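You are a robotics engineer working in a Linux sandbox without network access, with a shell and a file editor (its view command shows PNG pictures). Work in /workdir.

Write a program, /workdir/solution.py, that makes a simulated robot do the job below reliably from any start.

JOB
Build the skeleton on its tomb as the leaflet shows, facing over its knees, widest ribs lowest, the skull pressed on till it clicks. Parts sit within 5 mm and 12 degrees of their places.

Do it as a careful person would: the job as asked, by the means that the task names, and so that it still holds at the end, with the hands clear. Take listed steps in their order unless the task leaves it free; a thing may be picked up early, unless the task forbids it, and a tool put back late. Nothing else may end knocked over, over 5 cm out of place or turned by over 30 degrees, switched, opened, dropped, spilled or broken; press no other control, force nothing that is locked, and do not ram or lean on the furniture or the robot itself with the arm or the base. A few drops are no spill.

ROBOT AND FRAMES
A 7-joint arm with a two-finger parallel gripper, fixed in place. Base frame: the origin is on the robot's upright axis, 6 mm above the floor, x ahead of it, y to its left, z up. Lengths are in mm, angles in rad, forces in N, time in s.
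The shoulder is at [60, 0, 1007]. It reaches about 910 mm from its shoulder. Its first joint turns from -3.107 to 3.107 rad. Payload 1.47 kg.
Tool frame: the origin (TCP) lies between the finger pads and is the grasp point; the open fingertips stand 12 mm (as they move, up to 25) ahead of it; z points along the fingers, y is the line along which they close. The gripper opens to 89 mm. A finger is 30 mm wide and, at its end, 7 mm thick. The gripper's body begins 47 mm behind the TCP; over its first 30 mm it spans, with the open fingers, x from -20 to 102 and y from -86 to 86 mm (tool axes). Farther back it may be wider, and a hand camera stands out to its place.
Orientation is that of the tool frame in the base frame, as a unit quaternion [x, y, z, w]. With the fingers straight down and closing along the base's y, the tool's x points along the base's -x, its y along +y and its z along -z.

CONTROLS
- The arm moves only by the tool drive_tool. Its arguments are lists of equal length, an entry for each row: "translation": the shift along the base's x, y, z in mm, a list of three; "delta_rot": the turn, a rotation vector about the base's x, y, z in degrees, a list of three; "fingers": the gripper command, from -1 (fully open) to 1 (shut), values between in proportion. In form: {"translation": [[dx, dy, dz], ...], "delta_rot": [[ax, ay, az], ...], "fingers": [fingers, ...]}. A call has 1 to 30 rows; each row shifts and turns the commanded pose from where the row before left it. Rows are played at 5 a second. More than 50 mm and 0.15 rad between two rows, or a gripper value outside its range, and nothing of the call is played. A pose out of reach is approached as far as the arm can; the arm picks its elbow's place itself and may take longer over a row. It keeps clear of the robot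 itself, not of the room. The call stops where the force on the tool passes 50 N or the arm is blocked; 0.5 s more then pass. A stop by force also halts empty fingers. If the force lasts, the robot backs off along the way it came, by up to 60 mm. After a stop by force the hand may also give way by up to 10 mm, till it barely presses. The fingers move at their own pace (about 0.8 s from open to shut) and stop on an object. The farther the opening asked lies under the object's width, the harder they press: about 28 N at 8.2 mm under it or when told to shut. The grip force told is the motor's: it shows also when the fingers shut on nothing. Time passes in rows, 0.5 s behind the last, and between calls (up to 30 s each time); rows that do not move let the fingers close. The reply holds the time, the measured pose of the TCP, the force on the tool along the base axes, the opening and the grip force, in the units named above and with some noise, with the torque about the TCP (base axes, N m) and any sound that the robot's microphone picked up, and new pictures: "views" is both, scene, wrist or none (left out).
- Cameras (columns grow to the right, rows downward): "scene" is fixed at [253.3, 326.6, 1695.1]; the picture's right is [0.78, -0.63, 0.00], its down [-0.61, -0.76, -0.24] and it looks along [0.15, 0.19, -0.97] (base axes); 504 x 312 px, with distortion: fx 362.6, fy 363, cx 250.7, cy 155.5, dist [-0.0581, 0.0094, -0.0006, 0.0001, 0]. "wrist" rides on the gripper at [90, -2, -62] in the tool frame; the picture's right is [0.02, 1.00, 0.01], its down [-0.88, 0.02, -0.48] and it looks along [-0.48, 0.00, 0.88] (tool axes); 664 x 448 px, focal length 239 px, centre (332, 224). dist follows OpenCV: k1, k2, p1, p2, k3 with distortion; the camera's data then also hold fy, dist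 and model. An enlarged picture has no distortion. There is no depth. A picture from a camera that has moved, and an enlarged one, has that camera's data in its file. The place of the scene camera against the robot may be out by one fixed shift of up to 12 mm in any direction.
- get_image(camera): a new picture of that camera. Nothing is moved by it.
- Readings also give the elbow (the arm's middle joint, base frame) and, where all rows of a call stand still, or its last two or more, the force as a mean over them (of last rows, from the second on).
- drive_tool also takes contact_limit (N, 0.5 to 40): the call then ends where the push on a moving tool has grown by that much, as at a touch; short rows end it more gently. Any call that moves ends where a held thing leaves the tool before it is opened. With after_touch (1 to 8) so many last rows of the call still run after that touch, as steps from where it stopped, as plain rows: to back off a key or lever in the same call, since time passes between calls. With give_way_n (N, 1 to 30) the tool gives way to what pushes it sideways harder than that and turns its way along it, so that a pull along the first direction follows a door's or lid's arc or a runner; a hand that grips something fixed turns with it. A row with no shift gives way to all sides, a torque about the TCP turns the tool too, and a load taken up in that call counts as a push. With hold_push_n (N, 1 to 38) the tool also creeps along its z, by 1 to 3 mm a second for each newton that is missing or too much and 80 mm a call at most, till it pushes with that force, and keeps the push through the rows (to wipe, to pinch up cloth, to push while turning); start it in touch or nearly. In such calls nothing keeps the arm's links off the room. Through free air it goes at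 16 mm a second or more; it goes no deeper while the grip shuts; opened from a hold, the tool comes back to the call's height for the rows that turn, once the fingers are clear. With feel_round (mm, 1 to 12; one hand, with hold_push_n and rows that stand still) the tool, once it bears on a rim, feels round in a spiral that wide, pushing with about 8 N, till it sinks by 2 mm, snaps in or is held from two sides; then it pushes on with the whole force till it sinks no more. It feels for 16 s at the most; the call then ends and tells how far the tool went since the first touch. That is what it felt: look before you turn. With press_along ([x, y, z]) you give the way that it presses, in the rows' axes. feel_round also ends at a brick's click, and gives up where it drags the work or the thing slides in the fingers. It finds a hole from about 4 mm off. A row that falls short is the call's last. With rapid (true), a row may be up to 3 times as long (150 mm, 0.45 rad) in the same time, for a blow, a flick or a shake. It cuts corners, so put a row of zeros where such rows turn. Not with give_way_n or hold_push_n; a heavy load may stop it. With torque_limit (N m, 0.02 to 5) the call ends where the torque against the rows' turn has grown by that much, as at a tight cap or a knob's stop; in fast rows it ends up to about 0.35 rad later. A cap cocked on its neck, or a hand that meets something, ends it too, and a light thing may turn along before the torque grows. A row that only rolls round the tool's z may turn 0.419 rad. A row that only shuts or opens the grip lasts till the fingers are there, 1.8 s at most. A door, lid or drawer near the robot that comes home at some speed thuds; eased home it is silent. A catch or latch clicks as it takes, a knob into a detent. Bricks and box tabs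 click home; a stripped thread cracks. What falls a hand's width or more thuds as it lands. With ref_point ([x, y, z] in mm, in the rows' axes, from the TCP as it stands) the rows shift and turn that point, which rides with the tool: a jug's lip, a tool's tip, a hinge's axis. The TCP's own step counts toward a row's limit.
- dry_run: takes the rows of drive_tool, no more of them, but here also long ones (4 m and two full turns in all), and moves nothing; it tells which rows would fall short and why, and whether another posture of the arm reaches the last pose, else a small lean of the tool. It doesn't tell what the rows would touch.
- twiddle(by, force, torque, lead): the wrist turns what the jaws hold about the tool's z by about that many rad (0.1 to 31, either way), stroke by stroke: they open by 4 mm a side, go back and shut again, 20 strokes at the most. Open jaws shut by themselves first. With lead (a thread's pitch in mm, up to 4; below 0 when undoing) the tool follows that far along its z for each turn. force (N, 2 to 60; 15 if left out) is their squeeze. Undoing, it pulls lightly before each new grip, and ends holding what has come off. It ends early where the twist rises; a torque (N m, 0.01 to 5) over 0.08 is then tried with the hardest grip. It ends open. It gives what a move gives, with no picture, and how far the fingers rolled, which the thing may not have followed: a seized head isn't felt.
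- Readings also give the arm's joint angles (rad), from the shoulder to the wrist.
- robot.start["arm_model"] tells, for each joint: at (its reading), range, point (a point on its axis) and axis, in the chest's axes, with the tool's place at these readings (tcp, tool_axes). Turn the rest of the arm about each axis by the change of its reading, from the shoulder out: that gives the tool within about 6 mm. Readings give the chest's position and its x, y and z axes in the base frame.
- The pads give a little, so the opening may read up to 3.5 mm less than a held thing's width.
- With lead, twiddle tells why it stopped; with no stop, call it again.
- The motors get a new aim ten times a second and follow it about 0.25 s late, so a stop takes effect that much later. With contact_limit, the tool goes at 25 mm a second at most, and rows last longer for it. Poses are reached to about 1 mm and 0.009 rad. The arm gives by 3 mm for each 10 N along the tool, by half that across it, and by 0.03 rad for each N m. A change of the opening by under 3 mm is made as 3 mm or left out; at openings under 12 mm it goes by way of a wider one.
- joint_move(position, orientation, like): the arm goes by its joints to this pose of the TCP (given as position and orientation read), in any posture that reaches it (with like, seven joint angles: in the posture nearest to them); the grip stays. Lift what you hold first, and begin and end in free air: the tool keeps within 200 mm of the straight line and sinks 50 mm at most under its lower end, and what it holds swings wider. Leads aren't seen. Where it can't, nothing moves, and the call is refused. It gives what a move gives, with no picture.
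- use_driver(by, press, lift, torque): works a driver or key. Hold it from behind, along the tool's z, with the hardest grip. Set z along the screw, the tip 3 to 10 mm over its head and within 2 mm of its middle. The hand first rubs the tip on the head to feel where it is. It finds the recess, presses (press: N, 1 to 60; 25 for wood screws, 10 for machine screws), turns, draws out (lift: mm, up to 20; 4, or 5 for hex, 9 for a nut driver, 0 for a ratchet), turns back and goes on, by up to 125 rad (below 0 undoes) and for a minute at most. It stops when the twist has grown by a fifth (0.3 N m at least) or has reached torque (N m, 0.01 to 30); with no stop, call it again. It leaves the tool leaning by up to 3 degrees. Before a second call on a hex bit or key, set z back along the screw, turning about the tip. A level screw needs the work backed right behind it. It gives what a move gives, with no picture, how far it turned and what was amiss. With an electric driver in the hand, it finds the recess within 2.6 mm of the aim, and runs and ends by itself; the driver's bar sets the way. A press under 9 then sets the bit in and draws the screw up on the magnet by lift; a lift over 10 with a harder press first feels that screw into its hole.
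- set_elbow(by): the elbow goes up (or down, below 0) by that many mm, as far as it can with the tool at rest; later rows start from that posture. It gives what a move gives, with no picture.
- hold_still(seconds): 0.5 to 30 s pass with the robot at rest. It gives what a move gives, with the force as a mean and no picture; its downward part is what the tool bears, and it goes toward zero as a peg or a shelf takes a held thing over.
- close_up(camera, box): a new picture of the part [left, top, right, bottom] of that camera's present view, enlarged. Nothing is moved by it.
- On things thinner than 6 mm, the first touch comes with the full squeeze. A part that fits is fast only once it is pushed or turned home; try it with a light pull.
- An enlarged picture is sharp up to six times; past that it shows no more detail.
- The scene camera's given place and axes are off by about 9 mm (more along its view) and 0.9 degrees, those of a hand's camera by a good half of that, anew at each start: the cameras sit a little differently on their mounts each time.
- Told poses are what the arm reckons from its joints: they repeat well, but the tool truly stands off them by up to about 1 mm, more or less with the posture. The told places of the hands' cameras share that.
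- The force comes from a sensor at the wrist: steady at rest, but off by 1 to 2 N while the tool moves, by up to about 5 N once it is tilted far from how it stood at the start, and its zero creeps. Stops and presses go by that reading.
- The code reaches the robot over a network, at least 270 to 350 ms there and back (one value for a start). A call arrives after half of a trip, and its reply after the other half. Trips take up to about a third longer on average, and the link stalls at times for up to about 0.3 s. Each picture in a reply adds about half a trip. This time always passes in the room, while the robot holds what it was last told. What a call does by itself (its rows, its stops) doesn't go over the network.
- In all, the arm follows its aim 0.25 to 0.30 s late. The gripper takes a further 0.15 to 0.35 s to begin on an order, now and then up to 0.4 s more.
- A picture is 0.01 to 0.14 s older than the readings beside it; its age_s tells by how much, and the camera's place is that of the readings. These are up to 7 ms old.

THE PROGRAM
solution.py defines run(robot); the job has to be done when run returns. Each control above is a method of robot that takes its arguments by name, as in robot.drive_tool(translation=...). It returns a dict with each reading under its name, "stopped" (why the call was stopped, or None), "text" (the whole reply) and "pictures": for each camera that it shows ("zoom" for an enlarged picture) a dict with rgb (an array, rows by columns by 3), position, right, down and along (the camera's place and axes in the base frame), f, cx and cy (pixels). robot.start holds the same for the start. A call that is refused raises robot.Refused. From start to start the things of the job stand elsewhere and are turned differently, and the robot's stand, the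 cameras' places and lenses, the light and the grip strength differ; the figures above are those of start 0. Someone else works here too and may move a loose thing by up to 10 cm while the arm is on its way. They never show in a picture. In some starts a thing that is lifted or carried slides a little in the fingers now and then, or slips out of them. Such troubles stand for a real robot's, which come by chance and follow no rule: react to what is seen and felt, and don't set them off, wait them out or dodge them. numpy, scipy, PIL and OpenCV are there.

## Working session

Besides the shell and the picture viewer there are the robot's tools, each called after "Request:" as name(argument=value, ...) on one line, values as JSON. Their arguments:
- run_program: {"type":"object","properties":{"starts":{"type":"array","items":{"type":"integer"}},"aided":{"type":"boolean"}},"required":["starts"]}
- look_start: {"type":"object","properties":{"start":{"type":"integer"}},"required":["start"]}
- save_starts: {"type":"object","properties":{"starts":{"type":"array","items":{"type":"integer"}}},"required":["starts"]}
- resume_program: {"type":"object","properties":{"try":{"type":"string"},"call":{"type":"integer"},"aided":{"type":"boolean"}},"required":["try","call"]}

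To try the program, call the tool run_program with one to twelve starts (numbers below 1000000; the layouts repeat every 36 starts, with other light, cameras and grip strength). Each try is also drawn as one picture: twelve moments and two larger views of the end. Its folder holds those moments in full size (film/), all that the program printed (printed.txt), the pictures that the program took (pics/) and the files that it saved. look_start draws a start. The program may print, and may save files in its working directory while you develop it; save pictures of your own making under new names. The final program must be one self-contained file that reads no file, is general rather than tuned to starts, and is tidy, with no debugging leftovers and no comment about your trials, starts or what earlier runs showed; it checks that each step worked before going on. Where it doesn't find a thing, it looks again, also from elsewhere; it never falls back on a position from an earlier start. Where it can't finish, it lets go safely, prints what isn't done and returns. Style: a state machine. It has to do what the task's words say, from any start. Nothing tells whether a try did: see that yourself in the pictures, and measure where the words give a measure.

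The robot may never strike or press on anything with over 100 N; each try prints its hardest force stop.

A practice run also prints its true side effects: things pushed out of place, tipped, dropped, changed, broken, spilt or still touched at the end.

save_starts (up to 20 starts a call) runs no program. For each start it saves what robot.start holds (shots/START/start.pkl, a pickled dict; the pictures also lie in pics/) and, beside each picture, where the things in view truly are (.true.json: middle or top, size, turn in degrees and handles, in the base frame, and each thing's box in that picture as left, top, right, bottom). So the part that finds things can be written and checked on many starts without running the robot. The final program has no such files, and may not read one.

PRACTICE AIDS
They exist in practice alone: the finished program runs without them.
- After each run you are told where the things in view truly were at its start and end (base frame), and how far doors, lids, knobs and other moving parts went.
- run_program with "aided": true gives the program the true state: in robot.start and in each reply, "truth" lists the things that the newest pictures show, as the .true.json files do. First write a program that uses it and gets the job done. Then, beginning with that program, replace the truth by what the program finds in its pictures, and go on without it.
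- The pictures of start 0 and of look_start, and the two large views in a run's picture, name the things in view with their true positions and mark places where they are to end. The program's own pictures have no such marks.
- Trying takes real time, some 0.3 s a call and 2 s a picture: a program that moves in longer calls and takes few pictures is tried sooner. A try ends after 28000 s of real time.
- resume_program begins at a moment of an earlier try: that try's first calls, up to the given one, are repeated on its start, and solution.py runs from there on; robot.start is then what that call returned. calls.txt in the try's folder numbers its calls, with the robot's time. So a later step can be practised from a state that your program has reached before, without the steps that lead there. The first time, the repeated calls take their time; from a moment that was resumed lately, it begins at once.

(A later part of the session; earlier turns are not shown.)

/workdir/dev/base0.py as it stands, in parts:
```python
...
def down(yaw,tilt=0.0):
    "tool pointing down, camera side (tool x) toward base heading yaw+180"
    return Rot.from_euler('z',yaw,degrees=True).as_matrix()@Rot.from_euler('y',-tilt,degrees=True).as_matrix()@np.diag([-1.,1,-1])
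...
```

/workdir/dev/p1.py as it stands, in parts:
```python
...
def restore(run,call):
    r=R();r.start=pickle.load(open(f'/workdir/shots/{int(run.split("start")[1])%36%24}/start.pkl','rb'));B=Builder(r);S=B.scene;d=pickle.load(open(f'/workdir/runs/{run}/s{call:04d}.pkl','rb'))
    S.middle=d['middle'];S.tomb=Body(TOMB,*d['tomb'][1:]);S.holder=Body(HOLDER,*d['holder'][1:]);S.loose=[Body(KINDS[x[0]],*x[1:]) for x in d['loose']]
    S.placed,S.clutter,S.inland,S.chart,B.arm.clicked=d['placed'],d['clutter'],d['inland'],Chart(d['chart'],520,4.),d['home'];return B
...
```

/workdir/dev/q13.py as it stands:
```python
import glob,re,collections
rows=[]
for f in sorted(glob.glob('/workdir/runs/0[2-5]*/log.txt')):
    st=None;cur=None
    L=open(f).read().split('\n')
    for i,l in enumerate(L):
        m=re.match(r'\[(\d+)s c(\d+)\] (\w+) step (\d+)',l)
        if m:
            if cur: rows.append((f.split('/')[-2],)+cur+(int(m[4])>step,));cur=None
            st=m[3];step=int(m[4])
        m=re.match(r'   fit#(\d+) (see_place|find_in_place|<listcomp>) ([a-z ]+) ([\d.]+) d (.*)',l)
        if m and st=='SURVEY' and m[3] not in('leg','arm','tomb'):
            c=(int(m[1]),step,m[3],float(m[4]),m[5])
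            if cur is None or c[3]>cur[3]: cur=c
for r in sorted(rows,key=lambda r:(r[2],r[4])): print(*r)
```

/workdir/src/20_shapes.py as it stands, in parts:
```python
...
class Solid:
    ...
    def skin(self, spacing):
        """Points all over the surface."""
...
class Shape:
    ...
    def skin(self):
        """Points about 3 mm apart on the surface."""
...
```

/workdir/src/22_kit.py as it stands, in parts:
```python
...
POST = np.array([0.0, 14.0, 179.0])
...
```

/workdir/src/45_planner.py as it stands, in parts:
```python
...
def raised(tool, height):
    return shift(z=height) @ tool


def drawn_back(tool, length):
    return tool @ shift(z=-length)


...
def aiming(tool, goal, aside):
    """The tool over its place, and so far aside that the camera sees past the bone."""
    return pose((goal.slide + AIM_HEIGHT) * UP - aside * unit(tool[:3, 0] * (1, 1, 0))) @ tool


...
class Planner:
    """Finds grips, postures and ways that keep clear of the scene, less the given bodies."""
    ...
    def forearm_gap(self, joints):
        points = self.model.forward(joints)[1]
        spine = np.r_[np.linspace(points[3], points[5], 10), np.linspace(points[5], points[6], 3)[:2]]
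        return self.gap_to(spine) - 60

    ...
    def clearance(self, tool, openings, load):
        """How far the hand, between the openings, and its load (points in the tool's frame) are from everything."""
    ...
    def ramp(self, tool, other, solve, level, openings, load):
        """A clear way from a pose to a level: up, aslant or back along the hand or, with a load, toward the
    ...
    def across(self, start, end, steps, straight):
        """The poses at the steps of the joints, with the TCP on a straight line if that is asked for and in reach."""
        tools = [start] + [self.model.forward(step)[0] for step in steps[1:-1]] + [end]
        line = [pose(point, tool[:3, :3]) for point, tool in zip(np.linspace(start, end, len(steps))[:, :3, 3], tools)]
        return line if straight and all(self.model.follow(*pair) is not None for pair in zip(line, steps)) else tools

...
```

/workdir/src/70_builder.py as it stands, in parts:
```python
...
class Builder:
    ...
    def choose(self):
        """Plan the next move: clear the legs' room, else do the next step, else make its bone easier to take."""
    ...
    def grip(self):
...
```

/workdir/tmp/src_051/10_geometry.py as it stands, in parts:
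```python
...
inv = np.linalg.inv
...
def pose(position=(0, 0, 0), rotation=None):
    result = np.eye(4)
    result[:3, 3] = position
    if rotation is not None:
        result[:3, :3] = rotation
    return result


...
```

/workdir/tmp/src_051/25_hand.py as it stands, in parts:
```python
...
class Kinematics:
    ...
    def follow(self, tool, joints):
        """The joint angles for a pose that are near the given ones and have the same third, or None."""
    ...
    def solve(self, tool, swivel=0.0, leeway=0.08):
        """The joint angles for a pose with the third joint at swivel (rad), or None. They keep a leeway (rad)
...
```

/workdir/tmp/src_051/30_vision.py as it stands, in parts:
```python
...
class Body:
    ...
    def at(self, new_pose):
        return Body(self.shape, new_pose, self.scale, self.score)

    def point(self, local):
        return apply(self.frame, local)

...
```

Request:
run_program(starts=[144,145,147,149,151,152,153,155,156,157,158,159])

```text
start 144: the program ran to its end; ended at 1013 s after 499 calls; force stops 0; side effects: none; picture: runs/054_start144/film.png
truly, at the start (base frame, mm): stone tomb middle [404.0, 500.0, 820.0], turned -55.0 degrees; pelvis middle [270.0, 467.0, 743.0], turned -118.0 degrees; vertebra middle [485.0, 615.0, 739.0], turned -90.0 degrees; vertebra middle [305.0, 521.0, 739.0], turned -53.0 degrees; wide rib ring middle [216.0, 669.0, 740.0], turned -150.0 degrees; middle rib ring middle [442.0, 313.0, 740.0], turned -125.0 degrees; narrow rib ring middle [564.0, 457.0, 740.0], turned 90.0 degrees; shoulder bone middle [506.0, 586.0, 740.0], turned 27.0 degrees; skeleton leg middle [248.0, 603.0, 777.0], turned -46.0 degrees; skeleton arm middle [315.0, 641.0, 826.0], turned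 -46.0 degrees; skeleton leg middle [280.0, 569.0, 777.0], turned -46.0 degrees; skeleton arm middle [346.0, 670.0, 826.0], turned -46.0 degrees; skull middle [337.0, 389.0, 756.0], turned 44.0 degrees; limb holder middle [317.0, 638.0, 767.0], turned -46.0 degrees
truly, at the end (base frame, mm): stone tomb middle [404.0, 500.0, 820.0], turned -55.0 degrees; pelvis middle [415.0, 507.0, 811.0], turned -55.0 degrees; vertebra middle [415.0, 507.0, 826.0], turned -145.0 degrees; vertebra middle [416.0, 508.0, 836.0], turned -145.0 degrees; wide rib ring middle [404.0, 500.0, 848.0], turned -55.0 degrees; middle rib ring middle [406.0, 501.0, 862.0], turned -55.0 degrees; narrow rib ring middle [407.0, 502.0, 875.0], turned -55.0 degrees; shoulder bone middle [416.0, 508.0, 888.0], turned -55.0 degrees; skeleton leg middle [355.0, 490.0, 777.0], turned -55.0 degrees; skeleton arm middle [447.0, 464.0, 919.0], turned -55.0 degrees; skeleton leg middle [379.0, 457.0, 777.0], turned -55.0 degrees; skeleton arm middle [384.0, 551.0, 919.0], turned 125.0 degrees; skull middle [413.0, 506.0, 918.0], turned -55.0 degrees
GRIP: the fingers did not close on the skull
All bones are on the tomb and the skull has clicked.

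start 145: the program ran to its end; ended at 1233 s after 627 calls; force stops 0; side effects: none; picture: runs/054_start145/film.png
truly, at the start (base frame, mm): stone tomb middle [257.0, 416.0, 831.0], turned -25.0 degrees; pelvis middle [435.0, 271.0, 746.0], turned 153.0 degrees; vertebra middle [447.0, 565.0, 741.0], turned -20.0 degrees; vertebra middle [234.0, 349.0, 741.0], turned 122.0 degrees; wide rib ring middle [539.0, 483.0, 743.0], turned -63.0 degrees; middle rib ring middle [471.0, 403.0, 743.0], turned 92.0 degrees; narrow rib ring middle [331.0, 322.0, 743.0], turned -84.0 degrees; shoulder bone middle [354.0, 515.0, 742.0], turned 61.0 degrees; skeleton leg middle [148.0, 626.0, 783.0], turned -46.0 degrees; skeleton arm middle [223.0, 668.0, 838.0], turned -46.0 degrees; skeleton leg middle [184.0, 589.0, 783.0], turned -46.0 degrees; skeleton arm middle [258.0, 701.0, 838.0], turned -46.0 degrees; skull middle [303.0, 544.0, 760.0], turned -134.0 degrees
truly, at the end (base frame, mm): stone tomb middle [259.0, 417.0, 831.0], turned -23.0 degrees; pelvis middle [265.0, 431.0, 821.0], turned -23.0 degrees; vertebra middle [265.0, 431.0, 838.0], turned -28.0 degrees; vertebra middle [265.0, 432.0, 850.0], turned -114.0 degrees; wide rib ring middle [259.0, 417.0, 863.0], turned -24.0 degrees; middle rib ring middle [259.0, 418.0, 878.0], turned -24.0 degrees; narrow rib ring middle [260.0, 420.0, 893.0], turned -24.0 degrees; shoulder bone middle [265.0, 432.0, 908.0], turned -23.0 degrees; skeleton leg middle [218.0, 380.0, 783.0], turned -23.0 degrees; skeleton arm middle [320.0, 408.0, 942.0], turned -23.0 degrees; skeleton leg middle [259.0, 362.0, 783.0], turned -23.0 degrees; skeleton arm middle [209.0, 455.0, 943.0], turned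 157.0 degrees; skull middle [264.0, 428.0, 941.0], turned -24.0 degrees; limb holder middle [226.0, 665.0, 773.0], turned -46.0 degrees; pumpkin knob middle [134.0, 716.0, 750.0], turned -172.0 degrees
APPROACH: the vertebra is no longer as it was
CARRY: the hand was stopped on its way
RECOVER: the bone has slipped out
All bones are on the tomb and the skull has clicked.

start 147: the program ran to its end; ended at 1204 s after 584 calls; force stops 0; side effects: none; picture: runs/054_start147/film.png
truly, at the start (base frame, mm): stone tomb middle [284.0, 417.0, 825.0], turned -58.0 degrees; pelvis middle [408.0, 513.0, 746.0], turned -96.0 degrees; vertebra middle [477.0, 409.0, 742.0], turned -109.0 degrees; vertebra middle [299.0, 252.0, 742.0], turned 137.0 degrees; wide rib ring middle [528.0, 339.0, 743.0], turned 163.0 degrees; middle rib ring middle [359.0, 538.0, 743.0], turned 35.0 degrees; narrow rib ring middle [180.0, 327.0, 743.0], turned 127.0 degrees; shoulder bone middle [399.0, 283.0, 743.0], turned 172.0 degrees; skeleton leg middle [189.0, 527.0, 781.0], turned -34.0 degrees; skeleton arm middle [249.0, 580.0, 831.0], turned -34.0 degrees; skeleton leg middle [229.0, 501.0, 781.0], turned -34.0 degrees; skeleton arm middle [273.0, 616.0, 831.0], turned -34.0 degrees; skull middle [138.0, 437.0, 759.0], turned -166.0 degrees; limb holder middle [252.0, 577.0, 771.0], turned -34.0 degrees
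truly, at the end (base frame, mm): stone tomb middle [284.0, 417.0, 825.0], turned -58.0 degrees; pelvis middle [296.0, 424.0, 816.0], turned -58.0 degrees; vertebra middle [296.0, 424.0, 831.0], turned 123.0 degrees; vertebra middle [296.0, 424.0, 842.0], turned 32.0 degrees; wide rib ring middle [284.0, 417.0, 854.0], turned -58.0 degrees; middle rib ring middle [285.0, 418.0, 868.0], turned -58.0 degrees; narrow rib ring middle [287.0, 419.0, 882.0], turned -58.0 degrees; shoulder bone middle [296.0, 425.0, 896.0], turned 122.0 degrees; skeleton leg middle [233.0, 410.0, 781.0], turned -58.0 degrees; skeleton arm middle [326.0, 377.0, 928.0], turned -58.0 degrees; skeleton leg middle [255.0, 375.0, 781.0], turned -58.0 degrees; skeleton arm middle [266.0, 472.0, 928.0], turned 122.0 degrees; skull middle [294.0, 423.0, 926.0], turned -59.0 degrees; skeleton leaflet middle [520.0, 619.0, 878.0], turned -41.0 degrees; limb holder middle [251.0, 578.0, 771.0], turned -35.0 degrees
CARRY: the bone has slipped out
All bones are on the tomb and the skull has clicked.

start 149: the program ran to its end; ended at 996 s after 503 calls; force stops 0; side effects: none; picture: runs/054_start149/film.png
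truly, at the start (base frame, mm): stone tomb middle [510.0, 379.0, 829.0], turned 101.0 degrees; pelvis middle [272.0, 305.0, 750.0], turned 58.0 degrees; vertebra middle [466.0, 214.0, 746.0], turned -34.0 degrees; vertebra middle [465.0, 498.0, 746.0], turned 94.0 degrees; wide rib ring middle [186.0, 595.0, 747.0], turned 150.0 degrees; middle rib ring middle [310.0, 242.0, 747.0], turned -44.0 degrees; narrow rib ring middle [537.0, 271.0, 747.0], turned 5.0 degrees; shoulder bone middle [349.0, 323.0, 747.0], turned -35.0 degrees; skeleton leg middle [240.0, 464.0, 785.0], turned -38.0 degrees; skeleton arm middle [303.0, 512.0, 836.0], turned -38.0 degrees; skeleton leg middle [277.0, 435.0, 785.0], turned -38.0 degrees; skeleton arm middle [331.0, 547.0, 836.0], turned -38.0 degrees; skull middle [161.0, 437.0, 763.0], turned -74.0 degrees
truly, at the end (base frame, mm): stone tomb middle [510.0, 379.0, 829.0], turned 101.0 degrees; pelvis middle [496.0, 376.0, 820.0], turned -79.0 degrees; vertebra middle [496.0, 376.0, 836.0], turned 11.0 degrees; vertebra middle [496.0, 377.0, 846.0], turned -169.0 degrees; wide rib ring middle [510.0, 379.0, 859.0], turned 101.0 degrees; middle rib ring middle [509.0, 379.0, 873.0], turned 101.0 degrees; narrow rib ring middle [507.0, 379.0, 887.0], turned 101.0 degrees; shoulder bone middle [496.0, 377.0, 900.0], turned -79.0 degrees; skeleton leg middle [552.0, 408.0, 785.0], turned 101.0 degrees; skeleton arm middle [486.0, 431.0, 933.0], turned 101.0 degrees; skeleton leg middle [560.0, 367.0, 785.0], turned 101.0 degrees; skeleton arm middle [507.0, 321.0, 932.0], turned -79.0 degrees; skull middle [499.0, 377.0, 931.0], turned 101.0 degrees; limb holder middle [306.0, 510.0, 775.0], turned -39.0 degrees; skeleton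 leaflet middle [589.0, 596.0, 883.0], turned -49.0 degrees; pumpkin knob middle [287.0, 629.0, 755.0], turned 170.0 degrees
GRIP: the fingers did not close on the middle rib ring
All bones are on the tomb and the skull has clicked.

start 151: the program ran to its end; ended at 1403 s after 690 calls; force stops 0; side effects: none; picture: runs/054_start151/film.png
truly, at the start (base frame, mm): stone tomb middle [264.0, 398.0, 836.0], turned 102.0 degrees; pelvis middle [424.0, 355.0, 751.0], turned 8.0 degrees; vertebra middle [233.0, 668.0, 746.0], turned -66.0 degrees; vertebra middle [496.0, 426.0, 746.0], turned 15.0 degrees; wide rib ring middle [265.0, 284.0, 748.0], turned -104.0 degrees; middle rib ring middle [80.0, 573.0, 748.0], turned 118.0 degrees; narrow rib ring middle [424.0, 222.0, 748.0], turned 93.0 degrees; shoulder bone middle [169.0, 337.0, 747.0], turned -28.0 degrees; skeleton leg middle [140.0, 515.0, 788.0], turned -43.0 degrees; skeleton arm middle [212.0, 561.0, 842.0], turned -43.0 degrees; skeleton leg middle [178.0, 480.0, 788.0], turned -43.0 degrees; skeleton arm middle [243.0, 596.0, 842.0], turned -43.0 degrees; skull middle [350.0, 567.0, 765.0], turned -12.0 degrees; limb holder middle [214.0, 558.0, 778.0], turned -43.0 degrees; pumpkin knob middle [142.0, 639.0, 754.0], turned 127.0 degrees; battery candle middle [113.0, 727.0, 774.0], turned 130.0 degrees
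truly, at the end (base frame, mm): stone tomb middle [264.0, 398.0, 836.0], turned 102.0 degrees; pelvis middle [250.0, 395.0, 826.0], turned 102.0 degrees; wide rib ring middle [264.0, 398.0, 867.0], turned 103.0 degrees; middle rib ring middle [264.0, 398.0, 882.0], turned 103.0 degrees; narrow rib ring middle [262.0, 398.0, 897.0], turned 103.0 degrees; shoulder bone middle [250.0, 395.0, 911.0], turned -77.0 degrees; skeleton leg middle [309.0, 431.0, 788.0], turned 102.0 degrees; skeleton arm middle [237.0, 453.0, 946.0], turned 103.0 degrees; skeleton leg middle [318.0, 387.0, 788.0], turned 102.0 degrees; skeleton arm middle [263.0, 336.0, 946.0], turned -77.0 degrees; skull middle [253.0, 396.0, 944.0], turned 103.0 degrees; skeleton leaflet middle [531.0, 634.0, 875.0], turned -39.0 degrees; limb holder middle [214.0, 558.0, 778.0], turned -42.0 degrees
ADAPT: the leg has slid too far in the fingers
GRIP: the fingers did not close on the narrow rib ring
CARRY: the bone has slipped out
All bones are on the tomb and the skull has clicked.

start 152: the program ran to its end; ended at 953 s after 471 calls; force stops 1, the hardest at 50 N; side effects: none; picture: runs/054_start152/film.png
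truly, at the start (base frame, mm): stone tomb middle [351.0, 459.0, 834.0], turned -135.0 degrees; pelvis middle [432.0, 181.0, 758.0], turned 113.0 degrees; vertebra middle [476.0, 225.0, 754.0], turned 11.0 degrees; vertebra middle [447.0, 245.0, 754.0], turned -65.0 degrees; wide rib ring middle [314.0, 246.0, 755.0], turned 67.0 degrees; middle rib ring middle [403.0, 318.0, 755.0], turned -14.0 degrees; narrow rib ring middle [186.0, 410.0, 755.0], turned -136.0 degrees; shoulder bone middle [501.0, 413.0, 755.0], turned 55.0 degrees; skeleton leg middle [237.0, 524.0, 791.0], turned -20.0 degrees; skeleton arm middle [280.0, 587.0, 840.0], turned -20.0 degrees; skeleton leg middle [281.0, 509.0, 791.0], turned -20.0 degrees; skeleton arm middle [295.0, 627.0, 840.0], turned -20.0 degrees; skull middle [99.0, 565.0, 771.0], turned -17.0 degrees; limb holder middle [284.0, 585.0, 782.0], turned -20.0 degrees; pumpkin knob middle [213.0, 635.0, 763.0], turned 122.0 degrees
truly, at the end (base frame, mm): stone tomb middle [373.0, 436.0, 834.0], turned -134.0 degrees; pelvis middle [382.0, 427.0, 825.0], turned -134.0 degrees; vertebra middle [382.0, 427.0, 851.0], turned -44.0 degrees; vertebra middle [382.0, 427.0, 840.0], turned -45.0 degrees; wide rib ring middle [373.0, 436.0, 862.0], turned -134.0 degrees; middle rib ring middle [373.0, 435.0, 876.0], turned -134.0 degrees; narrow rib ring middle [375.0, 434.0, 889.0], turned -135.0 degrees; shoulder bone middle [383.0, 427.0, 902.0], turned 46.0 degrees; skeleton leg middle [354.0, 482.0, 792.0], turned -134.0 degrees; skeleton arm middle [420.0, 465.0, 933.0], turned 46.0 degrees; skeleton leg middle [327.0, 454.0, 792.0], turned -134.0 degrees; skeleton arm middle [345.0, 389.0, 933.0], turned -134.0 degrees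; skull middle [380.0, 429.0, 932.0], turned -136.0 degrees; limb holder middle [282.0, 585.0, 782.0], turned -20.0 degrees; pumpkin knob middle [213.0, 635.0, 763.0], turned 122.0 degrees; battery candle middle [144.0, 720.0, 783.0], turned 90.0 degrees
All bones are on the tomb and the skull has clicked.

start 153: the program ran to its end; ended at 1197 s after 594 calls; force stops 0; side effects: none; picture: runs/054_start153/film.png
truly, at the start (base frame, mm): stone tomb middle [325.0, 357.0, 818.0], turned -91.0 degrees; pelvis middle [387.0, 505.0, 745.0], turned -121.0 degrees; vertebra middle [429.0, 502.0, 740.0], turned -73.0 degrees; vertebra middle [192.0, 309.0, 740.0], turned -137.0 degrees; wide rib ring middle [508.0, 264.0, 742.0], turned -22.0 degrees; middle rib ring middle [371.0, 237.0, 742.0], turned 147.0 degrees; narrow rib ring middle [392.0, 161.0, 742.0], turned -57.0 degrees; shoulder bone middle [491.0, 375.0, 741.0], turned -105.0 degrees; skeleton leg middle [158.0, 459.0, 777.0], turned -56.0 degrees; skeleton arm middle [228.0, 483.0, 824.0], turned -56.0 degrees; skeleton leg middle [183.0, 422.0, 777.0], turned -56.0 degrees; skeleton arm middle [262.0, 506.0, 824.0], turned -56.0 degrees; skull middle [269.0, 592.0, 757.0], turned 158.0 degrees; limb holder middle [230.0, 480.0, 768.0], turned -56.0 degrees
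truly, at the end (base frame, mm): stone tomb middle [326.0, 357.0, 818.0], turned -91.0 degrees; pelvis middle [338.0, 357.0, 810.0], turned 89.0 degrees; vertebra middle [338.0, 357.0, 834.0], turned 89.0 degrees; vertebra middle [338.0, 357.0, 824.0], turned -91.0 degrees; wide rib ring middle [325.0, 357.0, 845.0], turned -91.0 degrees; middle rib ring middle [327.0, 357.0, 858.0], turned -91.0 degrees; narrow rib ring middle [328.0, 357.0, 871.0], turned -91.0 degrees; shoulder bone middle [339.0, 357.0, 884.0], turned 88.0 degrees; skeleton leg middle [282.0, 377.0, 777.0], turned -91.0 degrees; skeleton arm middle [341.0, 409.0, 914.0], turned 88.0 degrees; skeleton leg middle [282.0, 338.0, 777.0], turned -91.0 degrees; skeleton arm middle [337.0, 305.0, 914.0], turned -92.0 degrees; skull middle [336.0, 357.0, 913.0], turned -92.0 degrees; skeleton leaflet middle [574.0, 640.0, 867.0], turned -57.0 degrees; limb holder middle [230.0, 480.0, 768.0], turned -57.0 degrees; lantern roof middle [276.0, 760.0, 764.0], turned -52.0 degrees
CARRY: the bone has slipped out
All bones are on the tomb and the skull has clicked.

start 155: the program ran to its end; ended at 1032 s after 511 calls; force stops 0; side effects: none; picture: runs/054_start155/film.png
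truly, at the start (base frame, mm): stone tomb middle [435.0, 389.0, 833.0], turned -58.0 degrees; pelvis middle [168.0, 429.0, 750.0], turned 162.0 degrees; vertebra middle [249.0, 560.0, 745.0], turned -34.0 degrees; vertebra middle [407.0, 218.0, 745.0], turned -96.0 degrees; wide rib ring middle [321.0, 314.0, 747.0], turned -20.0 degrees; middle rib ring middle [465.0, 281.0, 747.0], turned -97.0 degrees; narrow rib ring middle [638.0, 329.0, 747.0], turned 57.0 degrees; shoulder bone middle [464.0, 523.0, 746.0], turned -144.0 degrees; skeleton leg middle [279.0, 489.0, 786.0], turned -48.0 degrees; skeleton arm middle [353.0, 528.0, 839.0], turned -48.0 degrees; skeleton leg middle [313.0, 452.0, 786.0], turned -48.0 degrees; skeleton arm middle [387.0, 559.0, 839.0], turned -48.0 degrees; skull middle [523.0, 302.0, 763.0], turned 157.0 degrees; battery candle middle [161.0, 671.0, 776.0], turned 138.0 degrees; limb holder middle [355.0, 525.0, 776.0], turned -48.0 degrees
truly, at the end (base frame, mm): stone tomb middle [435.0, 389.0, 833.0], turned -58.0 degrees; pelvis middle [447.0, 397.0, 823.0], turned -58.0 degrees; vertebra middle [447.0, 397.0, 850.0], turned -148.0 degrees; vertebra middle [447.0, 397.0, 839.0], turned -148.0 degrees; wide rib ring middle [434.0, 390.0, 863.0], turned -58.0 degrees; middle rib ring middle [435.0, 390.0, 878.0], turned -58.0 degrees; narrow rib ring middle [437.0, 390.0, 892.0], turned -58.0 degrees; shoulder bone middle [447.0, 397.0, 907.0], turned 123.0 degrees; skeleton leg middle [381.0, 381.0, 786.0], turned -58.0 degrees; skeleton arm middle [416.0, 446.0, 940.0], turned 123.0 degrees; skeleton leg middle [405.0, 344.0, 786.0], turned -58.0 degrees; skeleton arm middle [479.0, 348.0, 940.0], turned -57.0 degrees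; skull middle [444.0, 395.0, 939.0], turned -57.0 degrees
GRIP: the fingers did not close on the vertebra
All bones are on the tomb and the skull has clicked.

start 156: the program ran to its end; ended at 1115 s after 568 calls; force stops 0; side effects: none; picture: runs/054_start156/film.png
truly, at the start (base frame, mm): stone tomb middle [413.0, 423.0, 833.0], turned 12.0 degrees; pelvis middle [137.0, 451.0, 759.0], turned 28.0 degrees; vertebra middle [379.0, 231.0, 755.0], turned -14.0 degrees; vertebra middle [358.0, 307.0, 755.0], turned -29.0 degrees; wide rib ring middle [533.0, 338.0, 756.0], turned 34.0 degrees; middle rib ring middle [571.0, 440.0, 756.0], turned -40.0 degrees; narrow rib ring middle [477.0, 245.0, 756.0], turned 77.0 degrees; shoulder bone middle [420.0, 142.0, 756.0], turned -122.0 degrees; skeleton leg middle [269.0, 576.0, 792.0], turned -51.0 degrees; skeleton arm middle [336.0, 606.0, 839.0], turned -51.0 degrees; skeleton leg middle [297.0, 541.0, 792.0], turned -51.0 degrees; skeleton arm middle [369.0, 632.0, 839.0], turned -51.0 degrees; skull middle [264.0, 447.0, 771.0], turned -5.0 degrees
truly, at the end (base frame, mm): stone tomb middle [413.0, 423.0, 833.0], turned 12.0 degrees; pelvis middle [411.0, 436.0, 825.0], turned -168.0 degrees; vertebra middle [410.0, 435.0, 839.0], turned -78.0 degrees; vertebra middle [410.0, 436.0, 849.0], turned 14.0 degrees; wide rib ring middle [413.0, 423.0, 861.0], turned 12.0 degrees; middle rib ring middle [413.0, 424.0, 874.0], turned 12.0 degrees; narrow rib ring middle [412.0, 425.0, 887.0], turned 12.0 degrees; shoulder bone middle [410.0, 436.0, 900.0], turned 12.0 degrees; skeleton leg middle [442.0, 384.0, 792.0], turned 12.0 degrees; skeleton arm middle [359.0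, 424.0, 930.0], turned -168.0 degrees; skeleton leg middle [403.0, 376.0, 792.0], turned 12.0 degrees; skeleton arm middle [461.0, 447.0, 930.0], turned 12.0 degrees; skull middle [411.0, 433.0, 929.0], turned 13.0 degrees; limb holder middle [340.0, 603.0, 783.0], turned -51.0 degrees; battery candle middle [189.0, 693.0, 784.0], turned 113.0 degrees; pumpkin knob middle [253.0, 681.0, 764.0], turned 164.0 degrees
APPROACH: the pelvis is no longer as it was
CARRY: the bone has slipped out
All bones are on the tomb and the skull has clicked.

start 157: the program ran to its end; ended at 1597 s after 804 calls; force stops 0; side effects: none; picture: runs/054_start157/film.png
truly, at the start (base frame, mm): stone tomb middle [318.0, 471.0, 828.0], turned 51.0 degrees; pelvis middle [431.0, 344.0, 754.0], turned -17.0 degrees; vertebra middle [443.0, 493.0, 749.0], turned 36.0 degrees; vertebra middle [123.0, 427.0, 749.0], turned -158.0 degrees; wide rib ring middle [251.0, 336.0, 751.0], turned 119.0 degrees; middle rib ring middle [484.0, 265.0, 751.0], turned 147.0 degrees; narrow rib ring middle [406.0, 256.0, 751.0], turned 141.0 degrees; shoulder bone middle [358.0, 380.0, 750.0], turned -87.0 degrees; skeleton leg middle [196.0, 559.0, 786.0], turned -30.0 degrees; skeleton arm middle [249.0, 612.0, 834.0], turned -30.0 degrees; skeleton leg middle [235.0, 536.0, 786.0], turned -30.0 degrees; skeleton arm middle [270.0, 648.0, 834.0], turned -30.0 degrees; skull middle [134.0, 670.0, 766.0], turned 100.0 degrees
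truly, at the end (base frame, mm): stone tomb middle [318.0, 471.0, 828.0], turned 51.0 degrees; pelvis middle [307.0, 479.0, 820.0], turned -132.0 degrees; vertebra middle [307.0, 479.0, 834.0], turned 54.0 degrees; vertebra middle [308.0, 479.0, 844.0], turned -129.0 degrees; wide rib ring middle [318.0, 471.0, 856.0], turned 52.0 degrees; middle rib ring middle [317.0, 472.0, 869.0], turned 52.0 degrees; narrow rib ring middle [316.0, 472.0, 882.0], turned 51.0 degrees; shoulder bone middle [307.0, 479.0, 895.0], turned -129.0 degrees; skeleton leg middle [340.0, 428.0, 786.0], turned 51.0 degrees; skeleton arm middle [274.0, 438.0, 925.0], turned -129.0 degrees; skeleton leg middle [365.0, 458.0, 786.0], turned 51.0 degrees; skeleton arm middle [341.0, 520.0, 925.0], turned 51.0 degrees; skull middle [309.0, 477.0, 924.0], turned 52.0 degrees; limb holder middle [252.0, 609.0, 777.0], turned -30.0 degrees; battery candle middle [136.0, 741.0, 777.0], turned 143.0 degrees; pumpkin knob middle [227.0, 717.0, 758.0], turned 150.0 degrees
CARRY: the bone has slipped out
CARRY: the bone has slipped out
CARRY: the bone has slipped out
CARRY: the bone has slipped out
All bones are on the tomb and the skull has clicked.

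start 158: the program ran to its end; ended at 858 s after 416 calls; force stops 0; side effects: none; picture: runs/054_start158/film.png
truly, at the start (base frame, mm): stone tomb middle [359.0, 424.0, 833.0], turned -114.0 degrees; pelvis middle [437.0, 400.0, 749.0], turned -144.0 degrees; vertebra middle [531.0, 396.0, 744.0], turned -107.0 degrees; vertebra middle [381.0, 167.0, 744.0], turned 177.0 degrees; wide rib ring middle [212.0, 312.0, 745.0], turned -32.0 degrees; middle rib ring middle [557.0, 348.0, 745.0], turned -100.0 degrees; narrow rib ring middle [446.0, 244.0, 745.0], turned -102.0 degrees; shoulder bone middle [312.0, 220.0, 745.0], turned -68.0 degrees; skeleton leg middle [197.0, 603.0, 786.0], turned -48.0 degrees; skeleton arm middle [273.0, 641.0, 840.0], turned -48.0 degrees; skeleton leg middle [231.0, 564.0, 786.0], turned -48.0 degrees; skeleton arm middle [308.0, 672.0, 840.0], turned -48.0 degrees; skull middle [178.0, 419.0, 763.0], turned -179.0 degrees; limb holder middle [276.0, 638.0, 775.0], turned -48.0 degrees; battery candle middle [115.0, 768.0, 775.0], turned 148.0 degrees; pumpkin knob middle [212.0, 735.0, 753.0], turned 172.0 degrees
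truly, at the end (base frame, mm): stone tomb middle [359.0, 424.0, 833.0], turned -114.0 degrees; pelvis middle [373.0, 417.0, 823.0], turned -113.0 degrees; vertebra middle [372.0, 418.0, 852.0], turned 65.0 degrees; vertebra middle [373.0, 417.0, 840.0], turned -23.0 degrees; wide rib ring middle [359.0, 424.0, 865.0], turned -114.0 degrees; middle rib ring middle [360.0, 424.0, 880.0], turned -113.0 degrees; narrow rib ring middle [361.0, 423.0, 895.0], turned -114.0 degrees; shoulder bone middle [373.0, 418.0, 909.0], turned 66.0 degrees; skeleton leg middle [304.0, 424.0, 786.0], turned -114.0 degrees; skeleton arm middle [348.0, 363.0, 944.0], turned -114.0 degrees; skeleton leg middle [322.0, 465.0, 786.0], turned -114.0 degrees; skeleton arm middle [397.0, 473.0, 944.0], turned 66.0 degrees; skull middle [369.0, 419.0, 942.0], turned -114.0 degrees
All bones are on the tomb and the skull has clicked.

start 159: the program ran to its end; ended at 1024 s after 502 calls; force stops 0; side effects: none; picture: runs/054_start159/film.png
truly, at the start (base frame, mm): stone tomb middle [137.0, 566.0, 820.0], turned -133.0 degrees; pelvis middle [360.0, 273.0, 744.0], turned 37.0 degrees; vertebra middle [141.0, 339.0, 739.0], turned -131.0 degrees; vertebra middle [272.0, 269.0, 739.0], turned 124.0 degrees; wide rib ring middle [514.0, 228.0, 741.0], turned -54.0 degrees; middle rib ring middle [436.0, 153.0, 741.0], turned 167.0 degrees; narrow rib ring middle [320.0, 360.0, 741.0], turned 142.0 degrees; shoulder bone middle [432.0, 236.0, 740.0], turned 162.0 degrees; skeleton leg middle [211.0, 475.0, 777.0], turned -42.0 degrees; skeleton arm middle [275.0, 516.0, 826.0], turned -42.0 degrees; skeleton leg middle [245.0, 444.0, 777.0], turned -42.0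 degrees; skeleton arm middle [303.0, 547.0, 826.0], turned -42.0 degrees; skull middle [229.0, 346.0, 756.0], turned 112.0 degrees; limb holder middle [277.0, 513.0, 768.0], turned -42.0 degrees; skeleton leaflet middle [505.0, 576.0, 863.0], turned -37.0 degrees; pumpkin knob middle [220.0, 626.0, 748.0], turned 121.0 degrees
truly, at the end (base frame, mm): stone tomb middle [137.0, 566.0, 820.0], turned -133.0 degrees; pelvis middle [147.0, 557.0, 811.0], turned 47.0 degrees; vertebra middle [147.0, 557.0, 836.0], turned 47.0 degrees; vertebra middle [147.0, 557.0, 826.0], turned 138.0 degrees; wide rib ring middle [137.0, 566.0, 848.0], turned -133.0 degrees; middle rib ring middle [138.0, 565.0, 861.0], turned -132.0 degrees; narrow rib ring middle [139.0, 564.0, 875.0], turned -133.0 degrees; shoulder bone middle [147.0, 556.0, 888.0], turned -133.0 degrees; skeleton leg middle [118.0, 611.0, 777.0], turned -133.0 degrees; skeleton arm middle [110.0, 517.0, 919.0], turned -133.0 degrees; skeleton leg middle [90.0, 582.0, 777.0], turned -133.0 degrees; skeleton arm middle [184.0, 595.0, 919.0], turned 47.0 degrees; skull middle [145.0, 559.0, 918.0], turned -134.0 degrees; limb holder middle [277.0, 513.0, 768.0], turned -42.0 degrees; skeleton leaflet middle [505.0, 576.0, 863.0], turned -37.0 degrees; pumpkin knob middle [220.0, 626.0, 748.0], turned 121.0 degrees
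GRIP: the fingers did not close on the middle rib ring
All bones are on the tomb and the skull has clicked.
```

```bash
cd /workdir && grep -n -B14 -A14 "stopped on its way" runs/054_start145/log.txt | cut -c1-260; echo ......; grep -n -B6 -A5 "STOP" runs/054_start152/log.txt | cut -c1-260
```

```text
65-[271s c145] CHOOSE step 0
66-   cpu 29.8
67-   plan vertebra w 22.1 mid [-5.   0.  20.9] lean 25/25 sw 0.0/0.0 aside 20 to None cost 5.76 x [0.6 0.6 0.4]
68-[271s c145] APPROACH step 0
69-     travel [ -48.  415. 1051.] -> [228. 322. 816.] lean 25 (0.0,) want [ 1.26 -0.15  0.    2.84  1.19  0.04 -1.26] got [ 1.7  -0.19 -0.49  2.9   0.84 -0.03 -1.  ] c148
70-   fit#10 measure_loose vertebra 0.96 d [0.3 0.4 0.1] r [0.  0.  0.8] 
71-[308s c149] GRIP step 0
72-   drive True err [ 0.1 -0.6  1.1] F [ 0.1 -0.5  0.1] op 33.4
73-   drive True err [ 0.1 -0.6  1.2] F [ 0.  -0.5 -0. ] op 22.4
74-[317s c152] CARRY step 0
75-   TIGHT route [-3.4, 22.5, 22.5] True
76-   KEY c153 stopped in row 6 : the force on the tool changed by as much as was asked; the commanded pose now lies on the row's line, as far along as the tool got
77-   drive False err [ -41.4  -86.1 -199. ] F [ 0.  -0.5  0. ] op 22.4
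78-     travel [233. 345. 787.] -> [-12. 611. 779.] lean 25 (0.0,) want [ 1.82  0.88  0.    1.3  -0.42  1.21  2.24] got [ 2.95 -0.54 -1.62  2.55  1.74 -0.48 -2.02] c153
79:  !! Setback('the hand was stopped on its way')
80-[320s c153] RECOVER step 0
81-   drive True err [-0.2 -0.2 -0.2] F [ 0.  -0.4 -0.1] op 22.4
82-   STOP stopped in row 6: the held thing left the tool; the commanded pose is now the measured one
83-   KEY c176 heard : thud
84-   KEY c176 stopped in row 6 : the held thing left the tool; the commanded pose is now the measured one
85-   drive False err [ 0.4  0.2 39.8] F [ 0.  -0.3 -0.1] op 0.0
86-     travel [236. 349. 826.] -> [ 13. 608. 809.] lean 10 () want [ 1.67  0.56  0.    1.8  -0.14  0.64  0.58] got [ 1.63  0.49  0.04  1.77 -0.15  0.73  0.58] c176
87-  !! Setback('the bone has slipped out')
88-[365s c176] RECOVER step 0
89-   drive True err [0.1 0.  0. ] F [-0.1 -0.3 -0.3] op 0.0
90-   drive True err [0.1 0.  0. ] F [-0.1 -0.3 -0.3] op 30.0
91-[372s c179] SURVEY step 0
92-     travel [ 11. 601. 889.] -> [ 324.  494. 1042.] lean 30 () want [ 1.08 -0.08  0.    2.11 -0.    0.58 -0.  ] got [ 1.18 -0.07 -0.1   2.11 -0.01  0.58  0.  ] c182
93-     travel [ 324.  494. 1042.] -> [ 480.  339. 1042.] lean 30 () want [ 0.68 -0.14  0.    2.18 -0.    0.57 -0.  ] got [ 0.69 -0.14 -0.01  2.18 -0.    0.58 -0.01] c186
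......
330-   drive True err [0.3 0.6 4.5] F [-0.2 -0.8 -0.2] op 44.8
331-   fit#131 release skull 0.95 d [0.1 0.4 3.9] r [ 0.1  0.2 -0.2] 
332-[766s c382] CHOOSE step 10
333-[766s c382] PRESS step 10
334-     travel [ 380.  429. 1000.] -> [ 382.  427. 1002.] lean 0 () want [ 0.93  0.2   0.    1.69  0.    1.25 -0.  ] got [ 0.93  0.2  -0.01  1.69  0.    1.25 -0.  ] c385
335-   drive True err [0.7 0.7 2.9] F [-1.4 -1.8  4.8] op 0.0
336:   STOP stopped in row 4: the force on the tool passed its limit at 50 N (the readings are from after the stop); the commanded pose is now the measured one
337-   KEY c390 heard : snap
338-   KEY c390 stops so far : 1, the hardest at 50 N
339-   KEY c390 stopped in row 4 : the force on the tool passed its limit at 50 N (the readings are from after the stop); the commanded pose is now the measured one
340-   drive False err [ 1.2  2.4 11.4] F [-1.3 -0.7 15.7] op 0.0
341-   KEY c391 stops so far : 1, the hardest at 50 N
```

```bash
cd /workdir && sed "s/m\[3\] not in('leg','arm','tomb')/m[3] in('leg','arm')/; s/0\[2-5\]/0[4-5]/" dev/q13.py > dev/q16.py && python3 dev/q16.py | awk '{a[$4]=a[$4]" "$5($NF=="True"?"T":"")} END{for(k in a)print k,a[k]}'
```

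```text
leg  0.04 0.05 0.07 0.08 0.08 0.02 0.03 0.03 0.03 0.04 0.04 0.05 0.06 0.06 0.07 0.07 0.07 0.07 0.07 0.08 0.08 0.08 0.08 0.08 0.09 0.09 0.09 0.11 0.12 0.12 0.13 0.14
arm  0.17 0.2
```

```bash
cd /workdir && cat dev/p1.py | head -40; grep -c "TIGHT" runs/0{49,51,54}_*/log.txt | grep -v ":0" | tr '\n' ' '; echo; grep -h "TIGHT" runs/0{49,51,54}_*/log.txt | sed 's/np.float64//g' | tr -d '()' | awk '{print $3,$4,$5,$6}' | sort | tr '\n' ';' | cut -c1-3000
```

```text
# offline planning on the true layouts
from lib import *
N={'pelvis':PELVIS,'vertebra':VERTEBRA,'wide rib ring':WIDE_RIBS,'middle rib ring':MIDDLE_RIBS,'narrow rib ring':NARROW_RIBS,'shoulder bone':SHOULDERS,'skull':SKULL}
class R: Refused=KeyError
def make(s):
    r=R();r.start=pickle.load(open(f'/workdir/shots/{s}/start.pkl','rb'));B=Builder(r);S=B.scene;TT=truth(s);T={t['name']:t for t in TT}
    if 'stone tomb' not in T: return None
    t=T['stone tomb'];z=t['foot_top_z'][0];k=t['size'][2]/179;S.middle[2]=z
    S.tomb=Body(TOMB,standing([*t['centre'][:2],z],t['yaw']),k)
    def body(kind,t,zz):
        sk=kind.skin()*k;c=(sk.min(0)+sk.max(0))/2*[1,1,0]
        return Body(kind,standing([*t['centre'][:2],zz],t['yaw'])@pose(-c),k)
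    S.loose=[body(N[t['name']],t,z) for t in TT if t['name'] in N]
    legs=[body(LEG,t,z+70*k) for t in TT if t['name']=='skeleton leg']
    if len(legs)<2: return None
    P=legs[0].pose.copy();P[:3,3]=(legs[0].position+legs[1].position)/2
    S.holder=Body(HOLDER,P@shift(0,44*k-2,-70*k),k)
    S.loose+=[Body(kd,S.holder.pose@pose(np.array(p)*k)@(turn('x',3.3) if kd is LEG else turn('y',3.3)),k) for kd,p in zip((LEG,LEG,ARM,ARM),HOLDER_SOCKETS)]
    S.chart=Chart(S.middle,520,4.);P=S.points();S.inland=ndimage.distance_transform_edt(ndimage.binary_dilation(S.chart.hull(P),iterations=8))*4
    return B
def restore(run,call):
    r=R();r.start=pickle.load(open(f'/workdir/shots/{int(run.split("start")[1])%36%24}/start.pkl','rb'));B=Builder(r);S=B.scene;d=pickle.load(open(f'/workdir/runs/{run}/s{call:04d}.pkl','rb'))
    S.middle=d['middle'];S.tomb=Body(TOMB,*d['tomb'][1:]);S.holder=Body(HOLDER,*d['holder'][1:]);S.loose=[Body(KINDS[x[0]],*x[1:]) for x in d['loose']]
    S.placed,S.clutter,S.inland,S.chart,B.arm.clicked=d['placed'],d['clutter'],d['inland'],Chart(d['chart'],520,4.),d['home'];return B
if __name__=='__main__':
  for s in map(int,sys.argv[1:]):
    B=make(s)
    if not B: print(s,'incomplete');continue
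    S=B.scene;out=[];t0=time.time()
    out.append(f'r{B.arm.model.reach(S.tomb.point(POST)):.0f}');B.surveyor.survey=lambda:0;first=B.survey();B.skull_home=B.arm.clicked=True
    while B.step<12 and len(out)<20:
        st=B.step
        try:
            r=first if first is State.MOVE_TOMB else B.choose();first=None
            if r is State.MOVE_TOMB:
                a,b=Planner(B.arm,S,S.tomb).tomb_move();o=S.tomb.pose;S.tomb.pose=b@inv(a)@o;out.append(f'TOMB({distance(o,S.tomb.pose):.0f},{norm(rotation_between(a,b)):.0f},s{S.scale:.2f})');continue
            if r is State.NUDGE: b,_,u,v,_=B.plan_nudge();b.pose=pose((v-u)[:3,3]*.8)@b.pose;out.append('NUDGE');continue
            if r is not State.APPROACH: out.append(r.name);raise Setback('')
            p=B.plan
            if not p.goal.slide: p.bone.pose=p.goal.pose;out.append('ASIDE:'+p.bone.shape.name[:4]);continue
runs/049_start61/log.txt:1 runs/049_start69/log.txt:1 runs/051_start126/log.txt:1 runs/051_start128/log.txt:1 runs/054_start145/log.txt:1 runs/054_start151/log.txt:1 runs/054_start155/log.txt:1 
[-3.4, 22.5, 22.5] True;[14.1, 22.5, 3.1] True;[19.8, 19.2, 4.0] True;[21.1, 18.4, 1.1] True;[5.3, 19.9, 13.6] True;[5.4, 21.3, 22.5] True;[5.8, 22.5, 13.8] True;
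```

```bash
cd /workdir && cat > dev/q17.py <<'E'
from p1 import *
B=restore('054_start145',145);S=B.scene;arm=B.arm
r=B.choose();p=B.plan;print(r,p.bone.shape.name,p.cost,p.pick_swivel)
S.loose.remove(p.bone);tool=raised(p.bone.pose@p.grip.tool,20);held=p.bone.at(inv(p.grip.tool))
j=arm.model.follow(tool,np.array([1.7,-0.19,-0.49,2.9,0.84,-0.03,-1.]));print(j,arm.model.solve(tool),arm.model.high)
P=Planner(arm,S);end=aiming(p.goal.pose@p.grip.tool,p.goal,p.aside);load=held.skin()[::3];op=(22.4,22.4)
print(S.tomb.position,S.tomb.point(POST),tool)
for level in np.arange(779,1160,25):
    up=P.ramp(tool,end,lambda t:arm.model.follow(t,j),level,op,load);down=P.ramp(end,tool,lambda t:arm.model.solve(t,0),level,op[1:],load)
    if not(up and down): print(level,bool(up),bool(down));continue
    count = int((np.abs(down.joints[-1] - up.joints[-1]) * (30, 30, 15, 20, 12, 15, 8)).max()) + 2
    steps = np.linspace(up.joints[-1], down.joints[-1], count);tools=P.across(up.tools[-1],down.tools[-1],steps,True)
    print(level,round(up.gap,1),(up.tools[-1]-tool)[:3,3].round(),round(down.gap,1),round(min(P.forearm_gap(s)+5 for s in steps),1),round(min(P.clearance(t,(0,*op),load) for t in tools),1))
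for h in range(0,200,20): print(h,round(P.clearance(raised(tool,h),op,load),1),arm.model.follow(raised(tool,h),j),round(P.clearance(drawn_back(tool,h),op,load),1),arm.model.follow(drawn_back(tool,h),j))
E
cd dev && python3 q17.py
```

```text
State.APPROACH vertebra 4.669784857285056 1.1
[ 1.62  0.05 -0.49  2.64 -0.01  0.38  0.31] [ 1.12  0.04  0.    2.64 -0.07  0.38  0.36] [3.05 2.06 3.05 3.16 3.05 3.11 3.05]
[256.18 416.11 735.37] [262.67 429.67 927.63] [[  0.68   0.73   0.06 229.15]
 [  0.73  -0.68   0.06 344.22]
 [  0.09   0.    -1.   785.88]
 [  0.     0.     0.     1.  ]]
779 7.6 [0. 0. 0.] 12.8 inf -12.2
804 7.7 [ 0.  0. 18.] 22.5 inf -12.3
829 7.7 [ 0.  0. 43.] 22.5 inf -12.8
854 7.7 [ 0.  0. 68.] 22.5 inf -1.4
879 7.7 [ 0.  0. 93.] 22.5 inf 22.5
904 7.7 [  0.   0. 118.] 22.5 inf 22.5
929 7.7 [  0.   0. 143.] 22.5 inf 22.5
954 7.7 [  0.   0. 168.] 22.5 inf 22.5
979 7.7 [  0.   0. 193.] 22.5 inf 22.5
1004 7.7 [  0.   0. 218.] 22.5 inf 22.5
1029 7.7 [  0.   0. 243.] 22.5 inf 22.5
1054 7.7 [  0.   0. 268.] 22.5 inf 22.5
1079 7.7 [  0.   0. 293.] 22.5 inf 22.5
1104 7.7 [  0.   0. 318.] 22.5 inf 22.5
1129 7.7 [  0.   0. 343.] 22.5 inf 22.5
1154 7.7 [  0.   0. 368.] 22.5 inf 22.5
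0 7.6 [ 1.62  0.05 -0.49  2.64 -0.01  0.38  0.31] 7.6 [ 1.62  0.05 -0.49  2.64 -0.01  0.38  0.31]
20 7.7 [ 1.61 -0.02 -0.49  2.63 -0.08  0.45  0.37] 7.7 [ 1.61 -0.03 -0.49  2.63 -0.09  0.45  0.37]
40 7.7 [ 1.6  -0.09 -0.49  2.62 -0.14  0.52  0.4 ] 7.7 [ 1.6  -0.1  -0.49  2.63 -0.15  0.52  0.41]
60 7.7 [ 1.6  -0.15 -0.49  2.6  -0.17  0.6   0.43] 7.7 [ 1.61 -0.17 -0.49  2.62 -0.19  0.6   0.44]
80 15.5 [ 1.61 -0.21 -0.49  2.58 -0.2   0.67  0.45] 15.8 [ 1.61 -0.23 -0.49  2.6  -0.22  0.67  0.47]
100 22.5 [ 1.62 -0.26 -0.49  2.55 -0.22  0.75  0.47] 22.5 [ 1.62 -0.29 -0.49  2.58 -0.24  0.75  0.49]
120 22.5 [ 1.62 -0.3  -0.49  2.52 -0.23  0.82  0.48] 22.5 [ 1.63 -0.34 -0.49  2.55 -0.26  0.82  0.51]
140 22.5 [ 1.64 -0.34 -0.49  2.49 -0.24  0.89  0.49] 22.5 [ 1.65 -0.39 -0.49  2.52 -0.27  0.9   0.52]
160 22.5 [ 1.65 -0.37 -0.49  2.45 -0.25  0.95  0.5 ] 22.5 [ 1.66 -0.42 -0.49  2.49 -0.28  0.97  0.53]
180 22.5 [ 1.66 -0.4  -0.49  2.41 -0.25  1.02  0.5 ] 22.5 [ 1.68 -0.46 -0.49  2.45 -0.29  1.03  0.54]
```

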